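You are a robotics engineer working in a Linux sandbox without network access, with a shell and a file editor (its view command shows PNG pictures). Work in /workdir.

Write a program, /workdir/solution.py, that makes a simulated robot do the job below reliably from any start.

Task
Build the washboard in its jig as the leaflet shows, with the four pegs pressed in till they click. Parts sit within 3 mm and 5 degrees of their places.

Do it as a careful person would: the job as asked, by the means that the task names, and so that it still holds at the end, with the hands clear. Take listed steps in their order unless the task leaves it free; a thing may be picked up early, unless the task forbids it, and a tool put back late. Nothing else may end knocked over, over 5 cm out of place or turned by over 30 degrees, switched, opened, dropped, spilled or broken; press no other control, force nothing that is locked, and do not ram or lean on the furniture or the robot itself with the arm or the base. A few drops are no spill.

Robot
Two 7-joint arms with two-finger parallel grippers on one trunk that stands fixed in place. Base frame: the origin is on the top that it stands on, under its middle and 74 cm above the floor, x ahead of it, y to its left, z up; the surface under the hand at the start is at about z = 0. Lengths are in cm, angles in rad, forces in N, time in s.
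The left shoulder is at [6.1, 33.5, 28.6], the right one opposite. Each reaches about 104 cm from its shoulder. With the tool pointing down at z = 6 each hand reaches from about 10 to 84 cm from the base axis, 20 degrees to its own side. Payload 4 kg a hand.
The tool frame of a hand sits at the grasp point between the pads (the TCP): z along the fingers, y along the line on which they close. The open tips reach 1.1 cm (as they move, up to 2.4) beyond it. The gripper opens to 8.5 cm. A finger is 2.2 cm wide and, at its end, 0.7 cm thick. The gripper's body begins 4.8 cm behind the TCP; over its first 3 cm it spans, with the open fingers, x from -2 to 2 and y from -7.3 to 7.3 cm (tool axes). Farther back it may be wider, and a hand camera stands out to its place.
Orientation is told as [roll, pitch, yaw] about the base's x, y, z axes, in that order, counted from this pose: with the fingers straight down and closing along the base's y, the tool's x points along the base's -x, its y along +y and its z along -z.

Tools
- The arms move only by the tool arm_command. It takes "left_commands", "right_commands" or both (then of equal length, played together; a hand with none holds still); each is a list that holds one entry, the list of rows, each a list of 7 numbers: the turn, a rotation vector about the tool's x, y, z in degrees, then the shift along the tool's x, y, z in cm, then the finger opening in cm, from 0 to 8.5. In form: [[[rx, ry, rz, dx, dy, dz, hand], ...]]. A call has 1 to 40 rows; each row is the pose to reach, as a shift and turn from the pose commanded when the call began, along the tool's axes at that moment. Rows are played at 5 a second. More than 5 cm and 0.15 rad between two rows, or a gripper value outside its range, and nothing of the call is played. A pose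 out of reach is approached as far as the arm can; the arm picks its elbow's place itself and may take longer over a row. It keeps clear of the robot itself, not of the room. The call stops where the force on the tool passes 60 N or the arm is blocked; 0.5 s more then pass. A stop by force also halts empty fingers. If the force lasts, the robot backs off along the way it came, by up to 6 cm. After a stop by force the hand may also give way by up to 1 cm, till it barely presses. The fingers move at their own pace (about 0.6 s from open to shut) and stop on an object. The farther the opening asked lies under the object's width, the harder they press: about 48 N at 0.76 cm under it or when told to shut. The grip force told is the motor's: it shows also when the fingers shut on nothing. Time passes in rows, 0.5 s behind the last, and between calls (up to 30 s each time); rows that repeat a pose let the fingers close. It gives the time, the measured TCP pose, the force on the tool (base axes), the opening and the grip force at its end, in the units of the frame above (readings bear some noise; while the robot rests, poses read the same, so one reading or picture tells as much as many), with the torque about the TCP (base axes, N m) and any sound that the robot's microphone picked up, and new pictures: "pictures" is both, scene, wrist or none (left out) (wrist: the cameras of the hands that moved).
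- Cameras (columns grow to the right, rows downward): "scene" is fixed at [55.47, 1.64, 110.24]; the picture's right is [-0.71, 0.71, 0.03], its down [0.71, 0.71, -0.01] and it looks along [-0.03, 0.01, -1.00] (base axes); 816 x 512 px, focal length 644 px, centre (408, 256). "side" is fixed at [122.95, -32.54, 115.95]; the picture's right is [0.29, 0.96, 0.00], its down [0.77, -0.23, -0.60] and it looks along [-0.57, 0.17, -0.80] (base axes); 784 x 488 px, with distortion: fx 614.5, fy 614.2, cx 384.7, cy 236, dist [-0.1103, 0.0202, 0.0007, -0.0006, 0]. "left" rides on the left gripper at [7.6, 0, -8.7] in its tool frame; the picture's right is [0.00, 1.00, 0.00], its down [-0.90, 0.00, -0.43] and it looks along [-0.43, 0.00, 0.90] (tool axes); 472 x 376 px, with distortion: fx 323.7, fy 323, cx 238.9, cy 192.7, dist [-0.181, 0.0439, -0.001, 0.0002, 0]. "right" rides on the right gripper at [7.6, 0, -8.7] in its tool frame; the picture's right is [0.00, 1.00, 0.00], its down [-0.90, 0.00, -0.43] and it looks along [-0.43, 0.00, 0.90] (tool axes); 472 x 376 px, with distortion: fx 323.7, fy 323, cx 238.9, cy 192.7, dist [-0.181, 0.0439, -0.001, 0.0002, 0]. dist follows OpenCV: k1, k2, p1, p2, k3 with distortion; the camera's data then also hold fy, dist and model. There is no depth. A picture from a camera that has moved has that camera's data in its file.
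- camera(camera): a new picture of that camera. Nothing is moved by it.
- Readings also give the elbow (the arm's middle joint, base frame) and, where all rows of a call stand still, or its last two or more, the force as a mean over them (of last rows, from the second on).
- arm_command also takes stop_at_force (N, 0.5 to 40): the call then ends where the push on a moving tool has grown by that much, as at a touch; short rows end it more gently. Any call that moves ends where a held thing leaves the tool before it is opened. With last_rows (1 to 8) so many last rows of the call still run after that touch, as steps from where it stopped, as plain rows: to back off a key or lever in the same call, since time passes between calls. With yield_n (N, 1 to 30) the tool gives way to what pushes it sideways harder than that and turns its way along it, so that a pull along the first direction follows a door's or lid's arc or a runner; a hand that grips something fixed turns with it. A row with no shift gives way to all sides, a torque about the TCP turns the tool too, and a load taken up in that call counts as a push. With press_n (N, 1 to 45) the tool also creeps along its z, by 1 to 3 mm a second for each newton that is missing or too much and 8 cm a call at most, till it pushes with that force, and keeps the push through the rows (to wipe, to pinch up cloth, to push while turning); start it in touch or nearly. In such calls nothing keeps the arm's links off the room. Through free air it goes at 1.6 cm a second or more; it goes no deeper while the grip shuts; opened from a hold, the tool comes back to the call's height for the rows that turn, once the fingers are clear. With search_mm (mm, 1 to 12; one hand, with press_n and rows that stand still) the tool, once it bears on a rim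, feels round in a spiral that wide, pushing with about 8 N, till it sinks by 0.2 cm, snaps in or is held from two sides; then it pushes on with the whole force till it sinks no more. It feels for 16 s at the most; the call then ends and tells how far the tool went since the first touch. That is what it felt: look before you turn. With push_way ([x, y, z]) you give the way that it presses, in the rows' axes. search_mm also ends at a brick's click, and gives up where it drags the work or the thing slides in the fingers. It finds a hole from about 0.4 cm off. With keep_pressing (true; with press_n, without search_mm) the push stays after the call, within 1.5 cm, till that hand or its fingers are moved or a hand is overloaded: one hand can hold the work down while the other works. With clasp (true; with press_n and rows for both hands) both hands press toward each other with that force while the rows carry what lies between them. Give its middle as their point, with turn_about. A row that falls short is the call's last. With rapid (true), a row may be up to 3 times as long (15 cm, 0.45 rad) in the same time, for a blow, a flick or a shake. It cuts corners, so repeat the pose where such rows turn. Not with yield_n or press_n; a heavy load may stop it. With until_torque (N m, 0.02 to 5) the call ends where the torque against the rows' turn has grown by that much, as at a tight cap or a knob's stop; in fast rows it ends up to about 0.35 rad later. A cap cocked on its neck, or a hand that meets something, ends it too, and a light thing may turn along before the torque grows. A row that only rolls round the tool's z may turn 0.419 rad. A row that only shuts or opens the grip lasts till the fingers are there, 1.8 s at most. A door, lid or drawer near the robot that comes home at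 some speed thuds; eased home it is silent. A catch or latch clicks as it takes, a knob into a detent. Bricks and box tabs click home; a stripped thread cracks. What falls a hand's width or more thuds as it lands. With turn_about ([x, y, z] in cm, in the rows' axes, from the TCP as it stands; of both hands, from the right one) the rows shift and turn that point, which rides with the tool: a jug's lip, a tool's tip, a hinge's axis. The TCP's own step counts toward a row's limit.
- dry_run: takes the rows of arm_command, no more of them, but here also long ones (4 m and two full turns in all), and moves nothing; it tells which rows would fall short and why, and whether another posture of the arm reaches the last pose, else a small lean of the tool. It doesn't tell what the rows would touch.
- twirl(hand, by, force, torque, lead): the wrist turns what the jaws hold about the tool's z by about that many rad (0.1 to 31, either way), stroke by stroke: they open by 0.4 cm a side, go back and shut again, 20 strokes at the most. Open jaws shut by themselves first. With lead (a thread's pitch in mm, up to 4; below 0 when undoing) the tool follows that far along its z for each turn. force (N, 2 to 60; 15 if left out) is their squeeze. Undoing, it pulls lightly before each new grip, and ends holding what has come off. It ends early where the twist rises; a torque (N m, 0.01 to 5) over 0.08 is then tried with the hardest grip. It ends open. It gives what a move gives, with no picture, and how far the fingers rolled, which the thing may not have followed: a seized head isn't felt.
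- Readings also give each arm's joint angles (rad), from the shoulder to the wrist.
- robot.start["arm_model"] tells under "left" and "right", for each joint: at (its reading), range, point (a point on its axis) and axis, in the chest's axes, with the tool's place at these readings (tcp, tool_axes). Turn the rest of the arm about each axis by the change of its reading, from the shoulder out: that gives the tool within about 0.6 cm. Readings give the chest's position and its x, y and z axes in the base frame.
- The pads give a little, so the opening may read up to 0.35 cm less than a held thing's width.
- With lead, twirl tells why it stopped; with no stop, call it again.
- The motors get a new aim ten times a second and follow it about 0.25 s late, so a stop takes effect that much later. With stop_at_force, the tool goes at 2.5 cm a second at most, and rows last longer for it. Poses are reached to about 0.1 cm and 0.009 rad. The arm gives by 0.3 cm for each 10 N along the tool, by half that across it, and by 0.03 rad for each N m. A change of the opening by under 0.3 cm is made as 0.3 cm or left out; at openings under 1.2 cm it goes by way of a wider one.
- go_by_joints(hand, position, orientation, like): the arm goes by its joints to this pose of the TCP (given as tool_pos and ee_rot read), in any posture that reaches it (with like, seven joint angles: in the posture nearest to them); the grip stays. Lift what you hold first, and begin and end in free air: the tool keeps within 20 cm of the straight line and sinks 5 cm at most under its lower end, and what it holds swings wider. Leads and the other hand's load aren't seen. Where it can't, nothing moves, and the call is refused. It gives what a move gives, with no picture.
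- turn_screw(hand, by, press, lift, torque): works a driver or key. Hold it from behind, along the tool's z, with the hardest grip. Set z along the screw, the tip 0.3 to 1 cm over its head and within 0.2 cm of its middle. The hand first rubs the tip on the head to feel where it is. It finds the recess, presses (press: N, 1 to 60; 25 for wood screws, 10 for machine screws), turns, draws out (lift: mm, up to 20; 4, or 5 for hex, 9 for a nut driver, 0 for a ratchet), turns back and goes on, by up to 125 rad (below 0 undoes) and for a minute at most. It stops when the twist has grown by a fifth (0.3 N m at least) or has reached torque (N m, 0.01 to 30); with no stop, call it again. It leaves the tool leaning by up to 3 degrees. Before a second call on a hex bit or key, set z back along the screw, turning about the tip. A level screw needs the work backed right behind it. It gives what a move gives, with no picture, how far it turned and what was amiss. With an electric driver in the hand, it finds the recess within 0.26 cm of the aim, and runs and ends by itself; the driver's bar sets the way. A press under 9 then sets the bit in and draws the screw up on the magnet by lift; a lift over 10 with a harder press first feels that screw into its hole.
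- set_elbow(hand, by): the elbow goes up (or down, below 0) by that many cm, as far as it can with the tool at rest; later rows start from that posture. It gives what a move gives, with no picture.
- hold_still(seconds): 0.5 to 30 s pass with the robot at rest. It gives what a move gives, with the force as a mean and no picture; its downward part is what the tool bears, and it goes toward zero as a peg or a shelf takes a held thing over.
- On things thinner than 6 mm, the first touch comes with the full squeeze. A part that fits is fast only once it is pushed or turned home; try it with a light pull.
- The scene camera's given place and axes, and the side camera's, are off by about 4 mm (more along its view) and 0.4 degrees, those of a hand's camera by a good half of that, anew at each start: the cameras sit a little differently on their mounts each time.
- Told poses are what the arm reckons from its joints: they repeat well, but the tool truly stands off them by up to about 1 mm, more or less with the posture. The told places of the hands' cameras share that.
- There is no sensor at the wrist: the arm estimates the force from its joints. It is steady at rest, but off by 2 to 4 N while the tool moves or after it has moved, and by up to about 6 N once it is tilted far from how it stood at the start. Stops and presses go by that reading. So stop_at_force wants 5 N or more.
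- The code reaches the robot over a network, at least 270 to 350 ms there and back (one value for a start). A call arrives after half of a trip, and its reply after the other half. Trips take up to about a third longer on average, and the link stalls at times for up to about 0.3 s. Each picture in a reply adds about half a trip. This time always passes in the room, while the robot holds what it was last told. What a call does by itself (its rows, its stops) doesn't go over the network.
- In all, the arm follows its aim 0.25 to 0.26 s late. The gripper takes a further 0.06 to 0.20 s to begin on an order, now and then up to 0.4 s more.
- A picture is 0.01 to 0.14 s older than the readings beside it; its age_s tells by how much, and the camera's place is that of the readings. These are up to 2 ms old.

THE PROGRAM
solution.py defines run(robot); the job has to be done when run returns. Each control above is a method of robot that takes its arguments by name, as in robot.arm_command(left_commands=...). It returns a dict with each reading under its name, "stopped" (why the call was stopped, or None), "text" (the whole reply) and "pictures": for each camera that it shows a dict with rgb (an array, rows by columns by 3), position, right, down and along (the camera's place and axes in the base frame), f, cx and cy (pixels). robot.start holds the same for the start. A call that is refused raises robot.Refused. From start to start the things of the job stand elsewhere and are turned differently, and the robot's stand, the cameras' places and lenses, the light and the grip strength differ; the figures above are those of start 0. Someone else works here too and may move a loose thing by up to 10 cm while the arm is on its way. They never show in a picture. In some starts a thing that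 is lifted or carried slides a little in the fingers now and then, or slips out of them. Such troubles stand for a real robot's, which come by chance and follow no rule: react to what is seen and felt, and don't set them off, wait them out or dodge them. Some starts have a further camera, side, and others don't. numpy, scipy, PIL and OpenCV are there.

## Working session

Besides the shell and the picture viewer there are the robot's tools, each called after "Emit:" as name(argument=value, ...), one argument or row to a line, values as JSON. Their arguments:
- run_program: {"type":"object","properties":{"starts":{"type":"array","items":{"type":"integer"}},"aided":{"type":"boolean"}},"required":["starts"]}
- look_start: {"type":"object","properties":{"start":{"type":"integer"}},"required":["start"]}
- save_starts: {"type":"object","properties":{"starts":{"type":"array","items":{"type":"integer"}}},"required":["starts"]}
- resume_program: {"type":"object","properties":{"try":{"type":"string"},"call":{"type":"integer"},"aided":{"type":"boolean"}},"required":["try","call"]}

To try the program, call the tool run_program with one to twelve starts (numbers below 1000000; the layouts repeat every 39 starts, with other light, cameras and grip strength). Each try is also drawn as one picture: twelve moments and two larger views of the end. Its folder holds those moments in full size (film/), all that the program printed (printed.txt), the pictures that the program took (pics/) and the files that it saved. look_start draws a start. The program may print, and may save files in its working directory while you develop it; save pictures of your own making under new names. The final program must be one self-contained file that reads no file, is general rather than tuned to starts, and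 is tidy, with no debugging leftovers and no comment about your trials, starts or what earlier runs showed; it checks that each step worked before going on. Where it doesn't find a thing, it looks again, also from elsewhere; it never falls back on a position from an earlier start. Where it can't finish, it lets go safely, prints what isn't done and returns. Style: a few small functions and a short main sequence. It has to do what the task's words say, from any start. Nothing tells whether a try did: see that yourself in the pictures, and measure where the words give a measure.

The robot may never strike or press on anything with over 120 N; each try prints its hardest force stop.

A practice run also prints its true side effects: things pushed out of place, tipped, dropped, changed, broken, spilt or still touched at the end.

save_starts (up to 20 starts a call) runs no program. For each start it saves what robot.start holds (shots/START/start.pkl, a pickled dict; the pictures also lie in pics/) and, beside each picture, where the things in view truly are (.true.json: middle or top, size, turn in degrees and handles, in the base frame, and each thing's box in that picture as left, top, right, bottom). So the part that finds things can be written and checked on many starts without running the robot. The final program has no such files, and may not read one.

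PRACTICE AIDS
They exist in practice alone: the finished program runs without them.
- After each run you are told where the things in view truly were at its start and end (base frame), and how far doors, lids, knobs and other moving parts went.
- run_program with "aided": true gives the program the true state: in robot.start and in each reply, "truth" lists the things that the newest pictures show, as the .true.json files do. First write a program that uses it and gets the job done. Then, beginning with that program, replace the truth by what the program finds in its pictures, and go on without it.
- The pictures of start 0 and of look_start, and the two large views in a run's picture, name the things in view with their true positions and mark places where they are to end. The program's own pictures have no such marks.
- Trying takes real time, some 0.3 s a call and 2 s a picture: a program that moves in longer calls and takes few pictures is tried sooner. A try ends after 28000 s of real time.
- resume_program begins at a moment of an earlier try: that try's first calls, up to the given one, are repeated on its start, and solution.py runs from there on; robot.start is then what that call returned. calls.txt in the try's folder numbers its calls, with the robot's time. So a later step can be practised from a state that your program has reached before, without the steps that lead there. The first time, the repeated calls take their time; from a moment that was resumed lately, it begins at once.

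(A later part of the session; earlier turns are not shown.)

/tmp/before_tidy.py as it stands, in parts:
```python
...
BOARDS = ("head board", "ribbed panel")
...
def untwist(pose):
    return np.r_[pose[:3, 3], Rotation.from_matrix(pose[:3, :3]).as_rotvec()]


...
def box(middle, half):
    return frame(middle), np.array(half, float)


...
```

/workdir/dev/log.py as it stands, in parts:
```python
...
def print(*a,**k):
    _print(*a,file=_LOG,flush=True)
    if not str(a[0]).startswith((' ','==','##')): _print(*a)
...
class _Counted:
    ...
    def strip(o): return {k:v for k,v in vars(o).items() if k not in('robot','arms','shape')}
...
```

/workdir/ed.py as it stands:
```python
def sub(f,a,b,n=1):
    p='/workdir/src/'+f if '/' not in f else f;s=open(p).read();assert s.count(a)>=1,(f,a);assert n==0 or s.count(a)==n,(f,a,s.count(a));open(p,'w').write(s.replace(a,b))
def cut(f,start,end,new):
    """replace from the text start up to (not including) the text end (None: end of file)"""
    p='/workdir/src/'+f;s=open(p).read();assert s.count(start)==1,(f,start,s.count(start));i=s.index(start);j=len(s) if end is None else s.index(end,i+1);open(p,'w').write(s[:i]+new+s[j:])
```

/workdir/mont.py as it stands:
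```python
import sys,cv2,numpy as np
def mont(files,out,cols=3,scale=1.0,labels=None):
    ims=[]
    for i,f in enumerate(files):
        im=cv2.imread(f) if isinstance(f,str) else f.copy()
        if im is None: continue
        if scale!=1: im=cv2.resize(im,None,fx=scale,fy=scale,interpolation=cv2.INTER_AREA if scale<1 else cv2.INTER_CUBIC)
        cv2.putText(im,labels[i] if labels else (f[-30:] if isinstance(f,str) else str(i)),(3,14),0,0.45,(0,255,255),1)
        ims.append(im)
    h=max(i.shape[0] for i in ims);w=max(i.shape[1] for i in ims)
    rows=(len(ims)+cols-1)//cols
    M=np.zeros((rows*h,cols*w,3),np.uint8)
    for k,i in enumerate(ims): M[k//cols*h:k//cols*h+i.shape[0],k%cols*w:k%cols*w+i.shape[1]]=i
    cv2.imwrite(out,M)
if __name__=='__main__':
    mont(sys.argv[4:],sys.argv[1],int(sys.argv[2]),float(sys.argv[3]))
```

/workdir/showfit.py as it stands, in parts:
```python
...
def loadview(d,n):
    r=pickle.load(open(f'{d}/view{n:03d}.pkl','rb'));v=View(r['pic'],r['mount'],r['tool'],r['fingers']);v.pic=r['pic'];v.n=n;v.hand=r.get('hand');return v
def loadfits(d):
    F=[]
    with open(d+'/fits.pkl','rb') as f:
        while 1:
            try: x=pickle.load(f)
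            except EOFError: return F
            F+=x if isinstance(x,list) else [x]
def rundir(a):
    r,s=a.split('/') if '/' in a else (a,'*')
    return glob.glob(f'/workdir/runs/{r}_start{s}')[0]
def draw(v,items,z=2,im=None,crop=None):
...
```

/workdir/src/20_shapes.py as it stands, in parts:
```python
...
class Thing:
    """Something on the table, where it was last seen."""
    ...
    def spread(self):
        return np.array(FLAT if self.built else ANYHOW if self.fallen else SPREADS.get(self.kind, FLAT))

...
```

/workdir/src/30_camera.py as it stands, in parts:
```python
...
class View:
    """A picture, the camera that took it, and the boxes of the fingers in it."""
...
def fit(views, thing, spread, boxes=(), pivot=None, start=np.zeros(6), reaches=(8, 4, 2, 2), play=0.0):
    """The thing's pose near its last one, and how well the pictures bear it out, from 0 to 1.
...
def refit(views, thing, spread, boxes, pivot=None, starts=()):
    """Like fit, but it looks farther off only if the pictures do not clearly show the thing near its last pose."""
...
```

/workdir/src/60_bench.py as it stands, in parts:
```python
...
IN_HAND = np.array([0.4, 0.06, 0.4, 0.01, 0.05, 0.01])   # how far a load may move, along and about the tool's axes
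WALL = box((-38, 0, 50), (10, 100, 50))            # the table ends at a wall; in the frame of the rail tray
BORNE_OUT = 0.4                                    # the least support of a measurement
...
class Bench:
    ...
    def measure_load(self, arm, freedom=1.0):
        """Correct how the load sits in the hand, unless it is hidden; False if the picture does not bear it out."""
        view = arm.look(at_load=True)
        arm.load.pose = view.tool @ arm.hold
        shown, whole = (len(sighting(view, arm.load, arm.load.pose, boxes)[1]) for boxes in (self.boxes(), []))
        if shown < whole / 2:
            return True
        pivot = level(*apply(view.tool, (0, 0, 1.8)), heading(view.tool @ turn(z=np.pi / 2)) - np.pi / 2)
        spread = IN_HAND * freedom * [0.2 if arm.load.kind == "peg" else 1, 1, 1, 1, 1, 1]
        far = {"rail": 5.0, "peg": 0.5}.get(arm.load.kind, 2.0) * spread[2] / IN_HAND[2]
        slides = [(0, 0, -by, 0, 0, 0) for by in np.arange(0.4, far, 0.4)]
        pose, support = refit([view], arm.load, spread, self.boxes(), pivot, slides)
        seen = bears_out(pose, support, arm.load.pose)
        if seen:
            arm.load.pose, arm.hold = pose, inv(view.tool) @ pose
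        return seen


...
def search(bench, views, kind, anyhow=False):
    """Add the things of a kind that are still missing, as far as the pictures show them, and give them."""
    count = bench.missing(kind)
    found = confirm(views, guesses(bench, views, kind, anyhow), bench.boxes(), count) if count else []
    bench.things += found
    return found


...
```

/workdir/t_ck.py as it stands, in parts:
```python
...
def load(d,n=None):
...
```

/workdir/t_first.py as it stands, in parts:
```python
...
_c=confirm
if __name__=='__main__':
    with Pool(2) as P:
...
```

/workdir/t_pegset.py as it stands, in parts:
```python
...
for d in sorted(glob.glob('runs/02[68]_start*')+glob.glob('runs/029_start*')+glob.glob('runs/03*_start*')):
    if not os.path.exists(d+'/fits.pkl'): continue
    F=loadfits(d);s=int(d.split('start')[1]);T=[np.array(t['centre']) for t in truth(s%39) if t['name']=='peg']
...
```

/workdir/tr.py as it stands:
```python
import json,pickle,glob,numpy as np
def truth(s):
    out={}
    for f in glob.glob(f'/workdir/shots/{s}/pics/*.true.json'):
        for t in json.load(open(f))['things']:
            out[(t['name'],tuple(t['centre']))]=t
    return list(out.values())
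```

View /workdir/runs/033_start157/film.png

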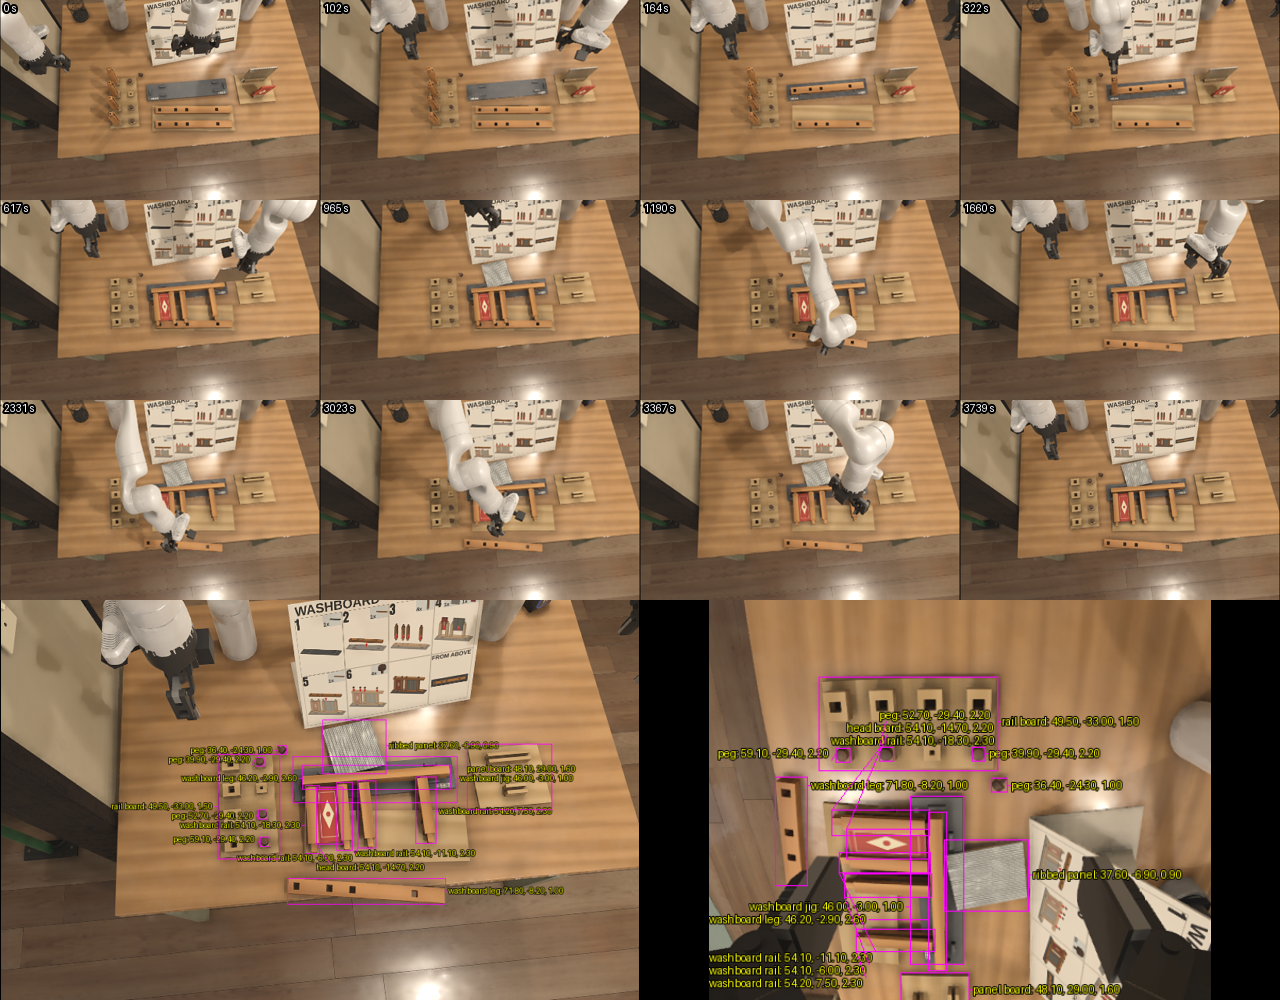

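```bash
cd /workdir && python3 - <<'E'
import pickle,numpy as np,cv2
ims=[]
for n in (109,110,111,112,113):
    d=pickle.load(open(f'runs/033_start157/view{n:03d}.pkl','rb'));im=np.ascontiguousarray(d['pic']['rgb'][...,::-1]);cv2.putText(im,str(n),(5,20),0,.7,(0,255,255),2);ims.append(im)
ims.append(0*ims[0])
cv2.imwrite('v/a.png',np.vstack([np.hstack(ims[:3]),np.hstack(ims[3:])]))
E
sed -n 99,112p runs/033_start157/log.txt | cut -c1-250; n=$(grep -n "did not come up" runs/033_start158/log.txt | head -1 | cut -d: -f1); sed -n "$((n-13)),$((n))p" runs/033_start158/log.txt | cut -c1-250;  n=$(grep -n "did not come up" runs/033_start163/log.txt | head -1 | cut -d: -f1); sed -n "$((n-16)),$((n))p" runs/033_start163/log.txt | cut -c1-250
```

```text
    PICK rail right slant 0 w3.6 [52.76 -36.10 9.40 | 0.0 -0.0 90.2] [52.76 -36.10 14.54 | lean 0.0 -0.0 yaw 90.2]
  t176 r n3 [56.76 -36.13 23.57 | lean -0.5 -0.3 yaw 90.2] err[0.02 0.01 -0.02|0.0 0.4 0.1] F[1.3, -0.4, 0.3] T[0.01, 0.24, -0.11] gap 3.65/0 q3=0.2 q7=-1.4  
  t178 r n5 [52.76 -36.14 21.57 | lean -0.2 -0.1 yaw 90.2] err[0.04 -0.00 -0.03|0.1 0.2 0.1] F[1.0, -0.9, 1.7] T[-0.21, 0.17, -0.08] gap 3.65/0 q3=0.2 q7=-1.4  
    fit#12 rail  views [26] sup 0.96 -> [52.76 -36.10 9.40 | 0.0 -0.0 90.1] delta [-0.00 -0.00 0.00 | 0.0 -0.0 -0.1]
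  t183 r n18 [52.73 -36.17 14.54 | lean -0.2 -0.0 yaw 90.2] err[0.07 0.03 -0.00|-0.0 0.2 -0.0] F[-0.1, -0.6, 2.0] T[0.11, 0.09, -0.18] gap 3.65/0 q3=0.2 q7=-1.4 {'stop_at_force': 10} 
  t185 r n3 [52.75 -36.17 14.56 | lean -0.1 -0.1 yaw 90.2] err[0.07 0.01 -0.02|0.1 0.1 -0.0] F[0.2, -0.6, 2.0] T[0.12, 0.06, -0.18] gap 2.40/41 q3=0.2 q7=-1.4  
    fit#13 rail INHAND  views [27] sup 0.88 -> [52.81 -36.07 9.37 | 0.0 0.2 90.2] delta [0.01 0.00 0.00 | 0.4 0.0 -0.0]
  t188 r n8 [52.72 -36.18 18.56 | lean -0.2 -0.1 yaw 90.2] err[0.08 0.04 -0.02|0.1 0.2 -0.0] F[1.3, 0.2, -1.2] T[-0.03, 0.4, -0.18] gap 2.40/41 q3=0.2 q7=-1.4 {'stop_at_force': 30} 
    fit#14 rail INHAND  views [28] sup 0.99 -> [52.81 -35.80 10.32 | -1.3 1.2 90.2] delta [0.36 -0.00 -3.03 | -0.3 1.5 0.0]
  t190 r n14 [52.77 -36.17 17.68 | lean -0.1 -0.0 yaw 90.2] err[0.07 -0.01 -3.14|-0.0 0.1 -0.0] F[0.2, 1.0, 1.5] T[-0.19, 0.24, -0.2] gap 2.40/41 q3=0.2 q7=-1.4 {'stop_at_force': 8} stopped in row 6 (right hand): the force on the tool changed by as m
  t192 r n3 [52.77 -36.17 17.67 | lean -0.1 -0.0 yaw 90.2] err[-0.00 0.00 0.01|0.0 0.0 -0.0] F[0.6, 1.0, 1.1] T[-0.21, 0.22, -0.21] gap 3.59/0 q3=0.2 q7=-1.4  
  t193 r n4 [52.79 -36.18 23.66 | lean -0.1 -0.0 yaw 90.2] err[0.01 -0.02 0.02|-0.0 0.0 -0.0] F[0.0, 0.0, 1.6] T[-0.24, 0.04, -0.17] gap 3.59/0 q3=0.2 q7=-1.4  
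the rail did not come up with the hand
  t195 r n4 [52.74 -36.09 32.02 | lean -0.2 -0.0 yaw 90.2] err[-0.08 0.04 -0.02|0.0 0.1 -0.0] F[0.2, -1.0, -0.3] T[-0.17, 0.14, -0.03] gap 3.59/0 q3=0.2 q7=-1.4  
    fit#28 rail BEST views [45, 46] sup 0.86 -> [52.81 -36.12 9.40 | 0.1 -0.2 -89.7] delta [0.00 -0.05 -0.00 | -0.1 -0.1 -0.8]
    PICK rail right slant 0 w3.6 [52.81 -36.12 9.40 | 0.1 -0.2 -89.7] [52.80 -36.12 14.53 | lean -0.0 -0.2 yaw -89.7]
  t282 r n3 [56.79 -36.12 23.50 | lean 0.2 -0.3 yaw -89.0] err[-0.04 -0.03 0.02|-0.0 0.1 0.0] F[1.2, 1.4, 1.0] T[-0.25, 0.36, 0.08] gap 3.59/0 q3=-0.3 q7=1.5  
  t284 r n5 [52.74 -36.10 21.52 | lean -0.3 -0.3 yaw -89.4] err[0.02 -0.06 0.01|-0.1 -0.2 -0.3] F[1.3, 1.5, 1.5] T[-0.31, 0.17, 0.26] gap 3.59/0 q3=-0.3 q7=1.5  
    fit#29 rail  views [47] sup 0.88 -> [52.81 -36.12 9.40 | 0.1 -0.2 -89.8] delta [-0.00 0.00 0.00 | 0.0 -0.0 -0.1]
  t289 r n18 [52.82 -36.09 14.49 | lean 0.0 -0.1 yaw -89.7] err[0.03 0.02 0.04|0.0 0.0 -0.1] F[1.1, 2.9, 1.3] T[-0.37, 0.25, 0.19] gap 3.59/0 q3=-0.3 q7=1.5 {'stop_at_force': 10} 
  t291 r n3 [52.80 -36.10 14.50 | lean 0.0 -0.1 yaw -89.7] err[0.02 0.00 0.03|0.0 0.0 -0.1] F[0.7, 2.8, 1.7] T[-0.35, 0.25, 0.19] gap 2.39/46 q3=-0.3 q7=1.5  
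    fit#30 rail INHAND  views [48] sup 0.95 -> [52.86 -36.12 9.37 | -0.0 0.3 -89.8] delta [0.06 -0.01 0.00 | -0.4 0.0 0.0]
  t294 r n8 [52.82 -36.07 18.55 | lean 0.1 -0.1 yaw -89.7] err[0.05 0.03 -0.02|0.0 0.1 -0.1] F[1.2, 1.9, -0.1] T[-0.28, 0.5, 0.04] gap 1.41/46 q3=-0.3 q7=1.5 {'stop_at_force': 30} 
    fit#31 rail INHAND  views [49] sup 0.82 -> [52.93 -36.02 9.62 | 0.0 -0.3 -89.6] delta [-0.13 0.01 -3.77 | 0.3 -0.3 0.1]
  t296 r n14 [52.85 -36.04 18.46 | lean 0.0 -0.1 yaw -89.8] err[0.08 0.07 -3.93|0.0 0.0 -0.0] F[0.3, 1.6, 0.9] T[-0.26, 0.32, 0.0] gap 1.41/46 q3=-0.3 q7=1.5 {'stop_at_force': 8} stopped in row 3 (right hand): the force on the tool changed by as much
  t298 r n3 [52.86 -36.04 18.46 | lean 0.0 -0.1 yaw -89.7] err[-0.00 0.01 0.00|-0.0 0.0 -0.1] F[0.7, 1.6, 0.5] T[-0.24, 0.29, 0.01] gap 3.59/0 q3=-0.3 q7=1.5  
  t299 r n4 [52.79 -36.14 24.48 | lean 0.0 -0.1 yaw -89.8] err[-0.10 -0.06 -0.02|0.0 0.0 -0.0] F[0.5, 0.8, 0.2] T[-0.09, 0.15, 0.04] gap 3.59/0 q3=-0.4 q7=1.5  
the rail did not come up with the hand
#### put_in ribbed panel
  t498 l n21 [39.83 28.98 21.77 | lean 0.3 0.1 yaw 90.2] err[0.05 0.09 -0.05|-0.1 -0.0 -0.2] F[-1.3, 0.6, 0.7] T[-0.06, 0.12, 0.03] gap 6.53/0 q3=-0.2 q7=1.4  
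  t500 l n7 [47.92 29.08 21.73 | lean 0.3 0.0 yaw 90.2] err[-0.05 -0.00 -0.01|-0.0 -0.0 -0.2] F[1.2, -0.3, -0.9] T[0.16, 0.26, -0.04] gap 6.53/0 q3=-0.2 q7=1.4  
    fit#61 ribbed panel BEST views [91, 92] sup 0.82 -> [43.90 29.03 7.29 | 0.3 -0.0 89.9] delta [-0.02 0.02 0.00 | 0.2 0.0 -0.2]
    PICK ribbed panel left slant 0 w1.8 [43.90 29.03 7.29 | 0.3 -0.0 89.9] [43.91 29.01 12.72 | lean 0.2 0.2 yaw 89.9]
  t503 l n3 [47.91 29.08 21.74 | lean 0.3 0.0 yaw 90.2] err[-0.03 0.01 -0.02|-0.0 -0.0 -0.1] F[1.1, -0.3, -0.7] T[0.16, 0.25, -0.05] gap 1.85/0 q3=-0.2 q7=1.4  
  t505 l n5 [43.84 29.01 19.72 | lean 0.3 0.1 yaw 89.7] err[0.00 0.07 0.00|0.1 -0.1 0.2] F[-0.6, 1.6, 0.7] T[-0.28, 0.07, -0.15] gap 1.85/0 q3=-0.2 q7=1.4  
    fit#62 ribbed panel  views [93] sup 0.95 -> [43.91 29.06 7.29 | 0.3 -0.0 89.9] delta [0.01 0.03 0.00 | 0.0 0.0 -0.0]
  t510 l n18 [43.91 29.04 12.69 | lean 0.3 0.2 yaw 89.6] err[0.00 0.02 0.03|0.0 -0.1 0.2] F[0.9, 2.0, 2.3] T[-0.42, 0.32, -0.02] gap 1.85/0 q3=-0.2 q7=1.3 {'stop_at_force': 10} 
  t512 l n3 [43.92 29.05 12.73 | lean 0.3 0.1 yaw 89.7] err[-0.01 0.01 -0.01|0.1 -0.1 0.2] F[1.1, 2.0, 2.5] T[-0.47, 0.29, -0.01] gap 0.59/36 q3=-0.2 q7=1.3  
    fit#63 ribbed panel INHAND  views [94] sup 0.90 -> [43.93 29.09 7.30 | 0.5 -0.1 89.8] delta [-0.04 0.00 0.00 | 0.2 0.0 0.2]
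  t515 l n9 [43.98 29.06 16.78 | lean 0.3 0.1 yaw 89.7] err[-0.02 -0.05 -0.06|0.1 -0.1 0.2] F[-0.9, 1.6, -3.0] T[-0.19, -0.1, -0.11] gap 0.59/35 q3=-0.2 q7=1.4 {'stop_at_force': 30} 
    fit#64 ribbed panel INHAND  views [95] sup 1.00 -> [44.00 29.37 9.68 | -0.0 0.1 89.7] delta [0.27 -0.00 -1.64 | -0.2 0.4 -0.0]
  t518 l n14 [43.91 29.06 14.42 | lean 0.3 0.1 yaw 89.7] err[-0.03 0.02 -1.70|0.1 -0.1 0.2] F[0.4, 1.4, 3.6] T[0.02, 0.26, -0.1] gap 0.59/37 q3=-0.2 q7=1.3 {'stop_at_force': 8} stopped in row 10 (left hand): the force on the tool changed by as much a
  t520 l n3 [43.92 29.06 14.42 | lean 0.3 0.1 yaw 89.7] err[-0.00 -0.01 -0.00|0.0 -0.0 -0.0] F[0.4, 1.3, 3.5] T[-0.02, 0.25, -0.11] gap 1.82/0 q3=-0.2 q7=1.3  
  t522 l n4 [43.97 29.03 20.44 | lean 0.3 0.1 yaw 89.7] err[0.03 -0.06 -0.02|0.0 -0.0 -0.0] F[-0.6, 1.2, 0.1] T[-0.3, 0.15, -0.09] gap 1.82/0 q3=-0.2 q7=1.4  
the ribbed panel did not come up with the hand
```

View /workdir/v/a.png

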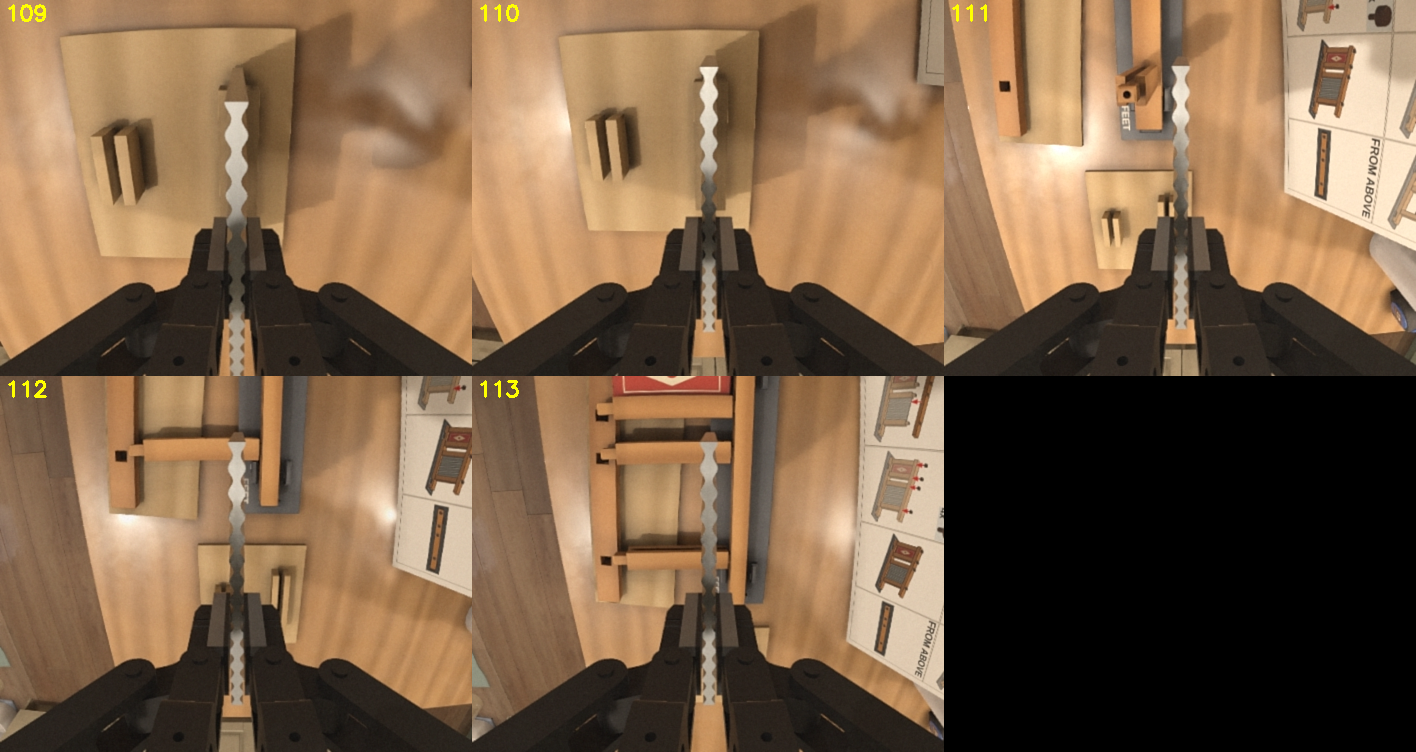

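```bash
cd /workdir && cat > t_slides.py <<'E'
"""per pick: in-hand fits (support, dz) and how it ended; only those with a slide or a low support"""
import glob,re,sys,collections
tot=collections.Counter()
for f in sorted(sum((glob.glob(f'runs/{r}_start*/log.txt') for r in sys.argv[1:]),[])):
    cur=None
    def flush(end):
        global cur
        if cur:
            tot[cur[0]]+=1
            if end or any(abs(d)>.45 or s<.55 for s,d in cur[1][1:]) and cur[0]!='peg' or any(abs(d)>.45 for s,d in cur[1]):
                print(f[5:-8].replace('_start','/'),cur[0],cur[2],' '.join('%.2f:%+.1f'%x for x in cur[1][:9]),'|',end)
        cur=None
    for l in open(f):
        m=re.match(r'\s+PICK (.*?) (left|right) slant (\d+)',l)
        if m: flush('');cur=[m[1],[],'s'+m[3]];continue
        m=re.search(r'INHAND.*sup ([\d.]+) .*delta \[(\S+) (\S+) (\S+)',l)
        if m and cur: cur[1].append((float(m[1]),float(m[4])))
        if cur and re.match('the .*(slipped|did not come|turned in)',l): flush(l.strip()[4:].split(cur[0])[-1][:14])
        if l.startswith('####'): flush('')
print(tot)
E
python3 t_slides.py 028 030 031 033
```

```text
028/40 rail s0 0.88:+0.0 0.84:-0.0 0.99:-0.5 0.91:+0.0 0.95:+0.0 0.89:+0.0 0.95:-0.0 0.85:+0.0 0.96:-0.0 | 
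028/40 head board s0 0.65:+0.0 0.47:+0.3 |  slipped out o
028/40 head board s0 0.82:-0.0 1.00:+0.1 1.00:-1.2 1.00:+0.0 1.00:+0.1 | 
028/42 rail s0 0.81:+0.0 0.96:+0.1 |  slipped out o
028/42 peg s90 0.77:+0.1 0.86:+0.0 |  slipped out o
028/43 rail s0 0.81:+0.0 0.92:+0.1 0.88:+0.0 0.94:+0.0 0.53:+0.0 0.51:+0.0 | 
028/43 peg s0 0.99:+0.1 1.00:+0.0 |  slipped out o
028/48 rail s14 0.91:-0.0 0.80:-0.0 0.61:-0.0 0.63:+0.0 0.52:+0.0 0.71:-0.0 | 
028/49 rail s0 0.89:+0.0 0.84:+0.0 0.74:-0.0 0.59:+0.1 0.47:-0.0 0.92:-0.1 | 
028/49 rail s0 0.92:+0.0 0.98:+0.1 0.75:-0.0 0.56:+0.1 0.49:+0.0 0.49:+0.0 | 
028/49 leg s0 1.00:-0.0 0.71:-0.1 0.80:+0.0 0.82:+0.0 0.99:+0.0 0.53:-0.0 | 
028/51 ribbed panel s0 0.90:+0.0 1.00:+0.1 0.94:-0.7 0.96:-0.0 0.96:+0.0 0.81:+0.0 | 
028/52 head board s0 0.76:+0.0 1.00:+0.1 0.36:+0.1 0.36:+0.0 0.73:+0.0 | 
028/56 rail s0 0.92:+0.0 0.91:+0.0 |  slipped out o
028/56 leg s0 0.73:-0.0 0.70:-0.0 0.78:-0.5 0.84:-0.0 0.99:+0.0 0.99:-0.0 | 
028/59 leg s0 0.71:-0.0 0.81:-1.3 0.76:+0.0 0.82:+0.0 0.70:+0.0 0.70:+0.0 | 
028/59 ribbed panel s0 0.96:+0.1 1.00:+0.0 0.96:-0.6 0.93:-0.0 0.98:+0.0 0.81:+0.0 | 
028/70 rail s14 0.77:-0.0 0.52:-3.1 |  did not come 
030/100 head board s0 0.66:+0.0 1.00:+0.1 0.38:+0.0 0.67:-0.0 0.84:+0.1 | 
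030/100 leg s0 0.91:-0.1 0.98:-0.0 0.88:-0.0 0.76:-0.0 0.53:+0.0 0.72:+0.0 | 
030/102 ribbed panel s0 0.87:+0.0 0.97:+0.1 0.98:-0.5 0.94:-0.0 0.94:+0.0 0.97:-0.0 | 
030/103 rail s0 0.90:+0.0 0.87:+0.0 0.45:+0.0 0.72:+0.0 0.87:+0.0 0.58:-0.0 | 
030/103 rail s14 0.77:-0.0 0.66:-0.0 0.64:+0.0 0.54:-0.0 0.64:+0.0 0.55:+0.0 | 
030/104 rail s0 0.97:+0.0 0.81:+0.0 |  slipped out o
030/104 leg s14 1.00:-0.0 0.57:-0.0 0.96:-0.8 0.68:-0.0 0.99:-0.0 0.98:-0.0 | 
030/105 head board s0 0.84:+0.0 1.00:-0.0 1.00:-0.7 1.00:-0.0 1.00:+0.1 | 
030/107 head board s0 1.00:+0.0 0.93:+0.0 0.87:-0.0 0.90:-0.1 0.99:-0.2 0.97:+0.1 0.87:-0.0 1.00:+0.0 0.88:+0.0 |  has turned in
030/107 ribbed panel s0 0.98:+0.0 0.83:-1.8 |  did not come 
030/107 leg s0 1.00:-0.0 0.82:-0.0 0.70:-0.5 0.82:-0.0 0.99:-0.0 0.88:+0.0 | 
030/107 peg s0 0.96:+0.1 |  slipped out o
030/108 rail s0 0.85:+0.0 0.78:+0.1 0.91:-0.0 0.51:+0.1 0.69:-0.1 0.54:+0.0 | 
030/92 rail s0 0.78:+0.0 0.77:+0.0 0.79:-0.0 0.49:+0.1 0.38:-0.0 0.47:-0.0 | 
030/92 rail s14 0.62:+0.0 0.58:+0.0 0.59:+0.0 0.59:+0.0 0.62:+0.0 0.54:+0.0 | 
031/110 rail s0 0.87:+0.0 0.88:-1.1 |  slipped out o
031/110 rail s0 0.78:+0.0 0.76:+0.1 |  slipped out o
031/110 ribbed panel s0 0.92:+0.0 1.00:+0.0 0.93:+0.0 0.98:-0.6 0.98:-0.0 0.97:+0.0 | 
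031/112 rail s14 0.74:+0.0 0.74:+0.0 0.59:+0.0 0.64:-0.0 0.60:-0.0 0.54:+0.0 | 
031/112 head board s0 0.67:+0.0 1.00:+0.1 1.00:-0.7 1.00:-0.0 1.00:+0.0 | 
031/112 leg s0 0.62:+0.0 0.82:+0.0 0.63:+0.0 0.60:-0.0 0.42:+0.0 0.62:+0.0 | 
031/114 leg s0 0.64:+0.0 0.38:+0.0 0.64:-0.0 0.76:+0.0 0.70:+0.0 0.70:+0.0 | 
031/114 rail s0 0.70:+0.0 0.71:+0.0 |  slipped out o
031/114 rail s60 0.85:-0.1 0.20:+0.0 0.21:+0.0 0.18:+0.0 |  did not come 
031/114 rail s0 0.58:+0.0 0.58:-0.0 0.53:+0.0 0.64:+0.0 0.55:+0.0 0.58:+0.0 | 
031/114 head board s0 1.00:+0.0 1.00:+0.0 0.82:-0.7 0.87:-0.0 1.00:+0.1 | 
031/114 leg s0 0.70:+0.0 0.38:+0.0 0.54:-0.0 0.36:+0.0 0.61:-0.0 0.70:-0.0 | 
031/114 peg s0 0.99:+0.0 1.00:+0.0 |  slipped out o
031/115 leg s0 1.00:-0.0 1.00:-0.0 |  slipped out o
031/115 head board s0 0.65:+0.0 1.00:+0.0 1.00:-0.9 1.00:+0.0 1.00:+0.1 | 
031/115 ribbed panel s0 0.97:+0.0 0.89:+0.0 0.88:-1.0 0.88:+0.0 0.94:+0.0 0.92:+0.0 | 
031/116 rail s0 0.55:+0.0 0.72:+0.1 0.71:+0.0 0.77:-0.0 0.48:+0.0 0.42:+0.0 | 
031/116 rail s0 0.80:+0.0 0.91:+0.1 0.83:+0.0 0.66:+0.0 0.48:+0.0 0.90:-0.1 | 
031/116 rail s0 0.65:+0.0 0.69:+0.1 0.48:+0.1 0.77:+0.0 0.47:+0.0 0.43:+0.0 | 
031/116 rail s0 0.77:+0.0 0.92:+0.1 0.50:+0.0 0.47:+0.0 0.49:+0.0 0.49:+0.0 | 
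031/117 leg s0 0.81:-0.0 0.76:-0.1 0.54:+0.0 0.85:-0.0 0.53:-0.0 0.53:+0.0 | 
031/130 peg s90 0.23:+0.1 0.26:+0.1 0.32:+0.1 0.27:+0.1 |  did not come 
031/130 peg s75 0.91:+0.1 1.00:+0.0 |  slipped out o
031/130 peg s30 0.75:+0.1 1.00:+0.0 |  slipped out o
031/131 leg s0 1.00:-0.0 0.36:-0.1 0.70:-0.0 1.00:+0.0 0.76:+0.0 0.70:-0.0 | 
031/131 rail s0 0.78:-0.0 0.97:-0.1 0.85:+0.0 0.52:+0.1 0.53:+0.0 0.58:-0.0 | 
031/131 rail s14 0.92:+0.0 0.89:-0.0 0.50:-0.0 0.70:+0.0 0.76:+0.0 0.83:-0.0 | 
031/135 rail s0 0.62:+0.0 0.68:+0.1 0.82:+0.0 0.68:+0.0 0.72:+0.0 0.49:+0.0 | 
031/147 rail s0 0.84:+0.0 0.89:+0.1 0.60:+0.0 0.56:+0.0 0.52:+0.0 0.61:+0.0 | 
033/157 rail s0 0.88:+0.0 0.99:-3.0 |  did not come 
033/157 rail s0 0.86:+0.0 0.83:+0.0 0.79:-0.0 0.60:+0.1 0.57:+0.0 0.54:-0.0 | 
033/157 ribbed panel s0 0.66:+0.0 0.43:+0.0 |  slipped out o
033/158 rail s0 0.95:+0.0 0.82:-3.8 |  did not come 
033/158 rail s0 0.76:-0.0 0.77:-0.1 |  slipped out o
033/159 rail s0 0.85:+0.0 0.83:+0.0 0.61:-0.0 0.65:-0.0 0.50:+0.0 0.48:+0.0 | 
033/160 rail s0 0.59:+0.0 0.74:+0.0 0.54:-0.0 0.32:+0.0 0.58:-0.0 0.65:-0.0 | 
033/160 rail s0 0.60:+0.0 0.56:+0.0 0.46:-0.0 0.46:+0.1 0.75:-0.1 0.76:+0.0 | 
033/160 rail s0 0.45:+0.0 0.54:-0.0 0.67:-0.0 0.77:+0.1 0.67:+0.0 0.54:+0.0 | 
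033/160 leg s0 0.70:+0.0 0.66:-0.0 0.54:+0.0 0.76:-0.0 0.70:+0.0 0.70:+0.0 | 
033/162 leg s0 1.00:-0.0 0.52:-0.1 0.99:-0.3 0.76:-0.0 0.70:+0.0 0.70:+0.0 | 
033/163 rail s0 0.75:+0.0 0.96:-1.1 0.96:-0.0 0.88:+0.0 0.89:+0.0 0.92:-0.0 | 
033/163 rail s0 0.66:+0.0 0.70:+0.1 0.57:+0.0 0.89:+0.0 0.51:+0.0 0.59:-0.0 | 
033/163 ribbed panel s0 0.90:+0.0 1.00:-1.6 |  did not come 
033/163 leg s14 1.00:-0.0 0.56:-0.1 0.46:-0.0 0.78:-0.0 1.00:+0.0 0.89:+0.0 | 
033/164 rail s14 0.55:+0.0 0.47:-0.0 0.54:+0.0 0.54:+0.0 0.61:-0.0 0.67:-0.0 | 
033/164 leg s0 0.53:-0.0 0.82:-0.0 0.48:+0.0 0.70:-0.0 0.53:-0.0 0.70:+0.0 | 
033/165 rail s0 0.77:+0.0 0.79:+0.1 0.53:-0.0 0.62:-0.0 0.70:+0.0 0.80:-0.0 0.80:+0.0 | 
033/165 leg s0 0.53:-0.0 0.81:-0.0 0.54:+0.0 0.93:-0.0 0.53:-0.0 0.53:-0.0 | 
033/167 rail s0 0.91:+0.0 0.88:+0.0 0.54:+0.0 0.48:+0.1 0.51:-0.0 0.53:+0.0 | 
033/167 rail s0 0.87:+0.0 0.97:+0.0 0.99:+0.0 0.53:+0.1 0.74:-0.1 0.64:+0.0 | 
033/171 rail s0 0.88:+0.0 0.88:-0.0 0.76:+0.1 0.58:+0.0 0.48:+0.0 0.63:-0.0 | 
033/171 head board s0 0.95:+0.0 1.00:+0.1 1.00:+0.3 1.00:-0.8 1.00:+0.0 | 
033/173 peg s0 0.99:+0.1 0.95:-0.0 |  slipped out o
033/173 peg s90 0.37:+0.1 0.77:+0.0 |  slipped out o
Counter({'peg': 285, 'rail': 207, 'leg': 98, 'head board': 51, 'ribbed panel': 49})
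```

```bash
cd /workdir && python3 - <<'E'
from ed import *
sub('60_bench.py','''        far = {"rail": 5.0, "peg": 0.5}.get(arm.load.kind, 2.0) * spread[2] / IN_HAND[2]
''','''        far = SLIDES[arm.load.kind] * spread[2] / IN_HAND[2]
''')
sub('60_bench.py','''WALL = box(''','''SLIDES = {"leg": 2.0, "rail": 5.0, "peg": 0.5, **dict.fromkeys(BOARDS, 3.8)}   # how far it may slide and still be held
WALL = box(''')
E
cat offline.py | head -40; sed -n 1,30p t_inhand.py
```

```text
"""dev helpers: the program's code in a namespace + fake robot from saved starts"""
import sys,pickle,numpy as np,cv2,glob,os,time
exec(''.join(open(f).read() for f in sorted(glob.glob('/workdir/src/[0-9]*.py'))))
from tr import truth
from mont import mont
np.set_printoptions(precision=2,suppress=True,linewidth=200)
class Fake:
    Refused=Exception
    def __init__(s,n): s.start=pickle.load(open(f'/workdir/shots/{n%39}/start.pkl','rb'))
NAMES={'washboard jig':'jig','washboard leg':'leg','washboard rail':'rail','washboard leaflet':'leaflet','rail board':'rail tray','leg board':'leg tray'}
def true_poses(s):
    out=[]
    for t in truth(s%39):
        k=NAMES.get(t['name'],t['name']);c=list(t['centre'])
        if k in('jig','leaflet','rail tray','leg tray','panel board','pen pot'): c[2]=0
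        out.append((k,level(*c,np.radians(t['yaw'])),t))
    return out
def bgr(im): return np.clip(im,0,255).astype(np.uint8)[:,:,::-1].copy()
def survey_views(d,tag='survey',mounts=None):
    V=[]
    for r in pickle.load(open(d+'/survey.pkl','rb')):
        if tag in (None,r['tag']):
            v=View(r['pic'],mounts[r['hand']] if mounts else np.eye(4),r['tool'],placed(r['tool'],finger_boxes(r['gap'])));v.hand=r['hand'];v.pic=r['pic'];V.append(v)
    return V
def calib(views,things,others=[],verbose=False):
    x=np.zeros(6+3*len(things))
    def poses(x): return [t.pose@level(*x[6+3*k:8+3*k],0,x[8+3*k]) for k,t in enumerate(things)]
    for reaches in ((6,4),(3,2),(2,2)):
        P=poses(x)
        for v in views: v.pose=v.told@twist(x[:6])
        items=[(v,k,sighting(v,t,P[k],[b for o in things+others if o is not t for b in o.boxes()])) for v in views for k,t in enumerate(things)]
        items=[i for i in items if len(i[2][1])>10]
        def pf(x):
            M=twist(x[:6]);P=poses(x)
            return [inv(v.told@M)@P[k] for v,k,_ in items]
        x,sup=align([i[2] for i in items],pf,[.25]*3+[.005]*3+[.3,.3,.03]*len(things),x,reaches)
    return x,sup
import re,glob,sys
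for d in sorted(sum([glob.glob(f'runs/{r}_start*') for r in sys.argv[1:]],[])):
    try: L=open(d+'/log.txt').read().split('\n')
    except: continue
    touched=False;n=0;out=[];tot=0
    for l in L:
        if 'PICK' in l: n=0;bad=0
        if 'force on the tool changed' in l or 'press_n' in l: touched=True
        m=re.search(r'fit#(\d+) (.*?) INHAND.*sup ([\d.]+) .*delta \[(\S+) (\S+) (\S+) \| (\S+) (\S+) (\S+)\]',l)
        if m:
            n+=1;tot+=1;x,z,sw=float(m[4]),float(m[6]),float(m[8])
            if (abs(sw)>1.5 or abs(z)>.3 or abs(x)>.3) and not touched and n<9: out.append('#%s %s n%d s%s x%.1f z%.1f sw%.0f'%(m[1],m[2][:4],n,m[3],x,z,sw))
            if 'LOWER' in l or 1: touched=False
    print(d[5:],tot,'; '.join(out)[:700])
```

```bash
cd /workdir && cat > t_slide2.py <<'E'
"""replay the logged in-hand fits of boards (and low-support ones of others) with the wider slide search"""
from offline import *
from multiprocessing import Pool
def load_view(d,n):
    r=pickle.load(open(f'{d}/view{n:03d}.pkl','rb'));return View(r['pic'],r['mount'],r['tool'],r['fingers'])
def job(d):
    import re
    F=[];f=open(d+'/fits.pkl','rb')
    while 1:
        try: F.append(pickle.load(f))
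        except EOFError: break
    out=[]
    for l in open(d+'/log.txt'):
        m=re.search(r'fit#(\d+) (head board|ribbed panel) INHAND',l)
        if not m: continue
        r=F[int(m[1])-1]
        if r['sup']>=.65 or r['spread'][2]<.1: continue
        v=load_view(d,r['views'][0]);t=Thing(r['kind'],r['prior'])
        slides=[(0,0,-by,0,0,0) for by in np.arange(.4,SLIDES[t.kind],.4)]
        p,s=refit([v],t,r['spread'],r['boxes'],r['pivot'],slides)
        out.append('%s:%s %s old %.2f %+.1f new %.2f %+.1f'%(d[5:].replace('_start','/'),m[1],m[2],r['sup'],(r['pose']-r['prior'])[2,3],s,(p-r['prior'])[2,3]))
    return out
if __name__=='__main__':
    with Pool(2) as P:
        for o in P.imap(job,sorted(sum((glob.glob(f'runs/{r}_start*') for r in sys.argv[1:]),[]))):
            for l in o: print(l,flush=True)
E
OMP_NUM_THREADS=1 python3 t_slide2.py 028 030 031 033
```

```text
028/40:60 head board old 0.47 +0.3 new 1.00 -2.5
028/52:57 head board old 0.36 +0.0 new 0.36 +0.0
028/52:58 head board old 0.36 +0.0 new 0.36 +0.0
028/56:75 head board old 0.65 +0.0 new 0.65 +0.0
030/100:60 head board old 0.38 +0.0 new 0.38 +0.0
030/107:103 head board old 0.33 -0.1 new 0.60 -1.1
030/107:104 head board old 0.42 -0.1 new 0.42 -0.1
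030/107:105 head board old 0.39 +0.0 new 0.52 -2.1
030/107:106 head board old 0.23 +0.0 new 0.60 -0.8
030/107:107 head board old 0.26 +0.2 new 0.47 -1.7
030/107:180 ribbed panel old 0.65 +0.0 new 0.65 +0.0
031/117:59 head board old 0.61 +0.0 new 0.61 +0.0
033/157:82 ribbed panel old 0.43 +0.0 new 0.55 -2.7
```

```bash
cd /workdir && sed -n 1,60p showfit.py; grep -n "fit#10[0-8] \|LOWER head" runs/030_start107/log.txt | cut -c1-200 | head -40
```

```text
import sys,pickle,numpy as np,cv2,glob,os
from offline import *
def loadview(d,n):
    r=pickle.load(open(f'{d}/view{n:03d}.pkl','rb'));v=View(r['pic'],r['mount'],r['tool'],r['fingers']);v.pic=r['pic'];v.n=n;v.hand=r.get('hand');return v
def loadfits(d):
    F=[]
    with open(d+'/fits.pkl','rb') as f:
        while 1:
            try: x=pickle.load(f)
            except EOFError: return F
            F+=x if isinstance(x,list) else [x]
def rundir(a):
    r,s=a.split('/') if '/' in a else (a,'*')
    return glob.glob(f'/workdir/runs/{r}_start{s}')[0]
def draw(v,items,z=2,im=None,crop=None):
    if im is None: im=cv2.resize(bgr(v.pic['rgb']),None,fx=z,fy=z,interpolation=cv2.INTER_CUBIC)
    P=[]
    for th,pose,boxes in items:
        _,e=sighting(v,th,pose,boxes)
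        if not len(e): continue
        uv,n,w=nearest_edges(v,e,inv(v.pose)@pose,2);p=v.pixels(apply(pose,e[:,0]));P.append(p)
        for a,b,c in zip(p,uv,w):
            cv2.circle(im,tuple(((a+.5)*z*16-8).astype(int)),20,(0,255,0) if np.linalg.norm(a-b)<.8 and c>.2 else (255,0,255),-1,cv2.LINE_AA,4)
    if crop and P:
        P=np.concatenate(P);c=((P.min(0)+P.max(0))/2*z).astype(int);h=crop//2
        c=np.clip(c,h,np.array(im.shape[1::-1])-h);im=im[c[1]-h:c[1]+h,c[0]-h:c[0]+h]
    return im
if __name__=='__main__':
    # showfit.py zoom crop RUN/START:fit[+fit][@viewindex] ...
    z=float(sys.argv[1]);crop=int(sys.argv[2]);ims=[];L=[]
    for a in sys.argv[3:]:
        r,f=a.split(':');d=rundir(r);F=loadfits(d);f,_,vi=f.partition('@')
        fs=[F[int(k)-1] for k in f.split('+')]
        for n in ([fs[0]['views'][int(vi)]] if vi else fs[0]['views'][:3]):
            ims.append(draw(loadview(d,n),[(Thing(f['kind'],f['pose']),f['pose'],f['boxes']) for f in fs],z,crop=crop));L.append(a+' v%d'%n)
    mont(ims,'/workdir/v/a.png',min(len(ims),max(1,1560//ims[0].shape[1])),1,L)
269:    LOWER head board to 12.40 True heights [12.37 11.95]
271:    LOWER head board to 0.00 False heights [0.5  0.05]
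281:    LOWER head board to 12.40 False heights [15.08 15.02]
300:    LOWER head board to 12.40 False heights [15.05 15.07]
311:    LOWER head board to 12.40 False heights [14.98 15.05]
322:    LOWER head board to 12.40 False heights [15.14 15.05]
332:    LOWER head board to 12.40 False heights [15.04 15.09]
340:    LOWER head board to 12.40 False heights [15.15 15.08]
349:    LOWER head board to 12.40 False heights [15.2  15.15]
356:    LOWER head board to 12.40 False heights [15.21 15.18]
364:    LOWER head board to 12.40 False heights [15.38 15.3 ]
376:    LOWER head board to 12.40 False heights [15.26 15.31]
397:    LOWER head board to 12.40 False heights [15.22 15.28]
403:    LOWER head board to 12.40 False heights [15.42 15.32]
410:    LOWER head board to 12.40 False heights [15.34 15.39]
422:    LOWER head board to 12.40 False heights [15.3  15.37]
432:    LOWER head board to 12.40 False heights [15.02 14.3 ]
440:    LOWER head board to 12.40 False heights [14.58 14.58]
447:    LOWER head board to 12.40 False heights [14.98 14.59]
454:    LOWER head board to 12.40 False heights [14.95 14.85]
461:    LOWER head board to 12.40 False heights [14.89 14.9 ]
470:    LOWER head board to 12.40 False heights [14.99 14.97]
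477:    LOWER head board to 12.40 False heights [15.05 15.07]
485:    LOWER head board to 12.40 False heights [15.03 15.01]
497:    LOWER head board to 12.40 False heights [15.08 15.09]
509:    LOWER head board to 0.00 False heights [0.34]
515:    LOWER head board to 0.00 False heights [0.42]
525:    LOWER head board to 0.00 False heights [0.38]
531:    LOWER head board to 0.00 False heights [0.42]
542:    LOWER head board to 0.00 False heights [0.49]
550:    fit#100 head board INHAND  views [134] sup 0.81 -> [23.79 22.50 7.80 | 0.7 2.1 132.5] delta [-0.07 0.00 0.04 | -0.0 0.3 -0.0]
551:    LOWER head board to 0.00 False heights [0.5]
558:    fit#101 head board INHAND  views [135] sup 0.92 -> [23.85 22.55 7.82 | 0.8 2.2 132.5] delta [-0.06 -0.01 0.04 | 0.1 0.3 0.0]
559:    LOWER head board to 0.00 False heights [0.51]
570:    fit#102 head board INHAND  views [136] sup 0.84 -> [23.71 22.73 7.80 | 1.5 1.8 132.3] delta [0.02 0.00 0.02 | -0.0 -0.3 -0.0]
571:    LOWER head board to 0.00 False heights [0.51]
581:    fit#103 head board INHAND  views [137] sup 0.33 -> [23.68 22.72 9.80 | 0.7 2.1 132.3] delta [0.02 -0.02 -0.11 | -0.3 0.2 -0.0]
582:    LOWER head board to 0.00 False heights [2.5]
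584:    fit#104 head board INHAND  views [138] sup 0.42 -> [23.63 22.76 10.49 | -1.2 2.5 132.5] delta [0.19 0.01 -0.11 | -0.3 1.5 0.2]
586:    fit#105 head board INHAND  views [139] sup 0.39 -> [23.82 22.53 12.30 | -0.8 1.6 132.6] delta [-0.03 -0.03 0.02 | -0.8 0.9 0.2]
```

```bash
cd /workdir && cat > t_slide3.py <<'E'
from showfit import *
ims=[];L=[]
for a in sys.argv[1:]:
    r,k=a.split(':');d=rundir(r);f=loadfits(d)[int(k)-1];v=loadview(d,f['views'][0]);t=Thing(f['kind'],f['prior'])
    slides=[(0,0,-by,0,0,0) for by in np.arange(.4,SLIDES[t.kind],.4)]
    p,s=refit([v],t,f['spread'],f['boxes'],f['pivot'],slides)
    print(a,'new %.2f'%s,untwist(inv(f['pivot'])@p@inv(t.pose)@f['pivot']))
    res=[(fit([v],t,f['spread'],f['boxes'],f['pivot'],np.array([x,0,-z,0,0,0.]))) for x in(-.5,0,.5) for z in np.arange(.4,3.8,.4)]
    for q,u in sorted(res,key=lambda r:-r[1])[:4]: print('    %.2f'%u,untwist(inv(f['pivot'])@q@inv(t.pose)@f['pivot']))
    ims.append(draw(v,[(t,p,f['boxes'])],2)[:,272:672]);L.append(a)
mont(ims,'/workdir/v/a.png',4,1,L)
E
OMP_NUM_THREADS=1 python3 t_slide3.py 033/157:82 030/107:103 030/107:106 028/52:57
```

```text
033/157:82 new 0.55 [ 0.14  0.02 -2.74  0.    0.    0.  ]
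    0.98 [-0.71  0.02 -2.76  0.01 -0.    0.  ]
    0.98 [-0.71  0.02 -2.76  0.01 -0.    0.  ]
    0.97 [-0.71  0.03 -2.75  0.01 -0.    0.01]
    0.56 [ 0.14  0.02 -2.74  0.01  0.    0.  ]
030/107:103 new 0.60 [-1.5  -0.   -1.08 -0.    0.02 -0.01]
    0.75 [-0.75  0.04 -1.81 -0.01 -0.05 -0.  ]
    0.62 [-0.7   0.03 -1.85 -0.01 -0.04  0.  ]
    0.60 [-1.5  -0.   -1.08 -0.    0.02 -0.01]
    0.60 [-1.49 -0.   -1.09 -0.    0.02 -0.01]
030/107:106 new 0.60 [-1.22 -0.02 -0.72 -0.01 -0.03  0.02]
    0.73 [-1.74  0.08 -1.09 -0.03 -0.06 -0.01]
    0.60 [-1.22 -0.02 -0.72 -0.01 -0.03  0.02]
    0.54 [-0.79  0.04 -1.8  -0.01  0.03 -0.01]
    0.54 [-0.79  0.04 -1.8  -0.01  0.03 -0.01]
028/52:57 new 0.36 [-0.06  0.    0.05  0.   -0.01 -0.  ]
    0.98 [ 0.24  0.   -0.17  0.    0.02 -0.  ]
    0.98 [ 0.24  0.   -0.17  0.    0.02 -0.  ]
    0.79 [ 0.03  0.01  0.01  0.    0.04 -0.  ]
    0.44 [-0.09  0.    0.08  0.    0.01 -0.  ]
```

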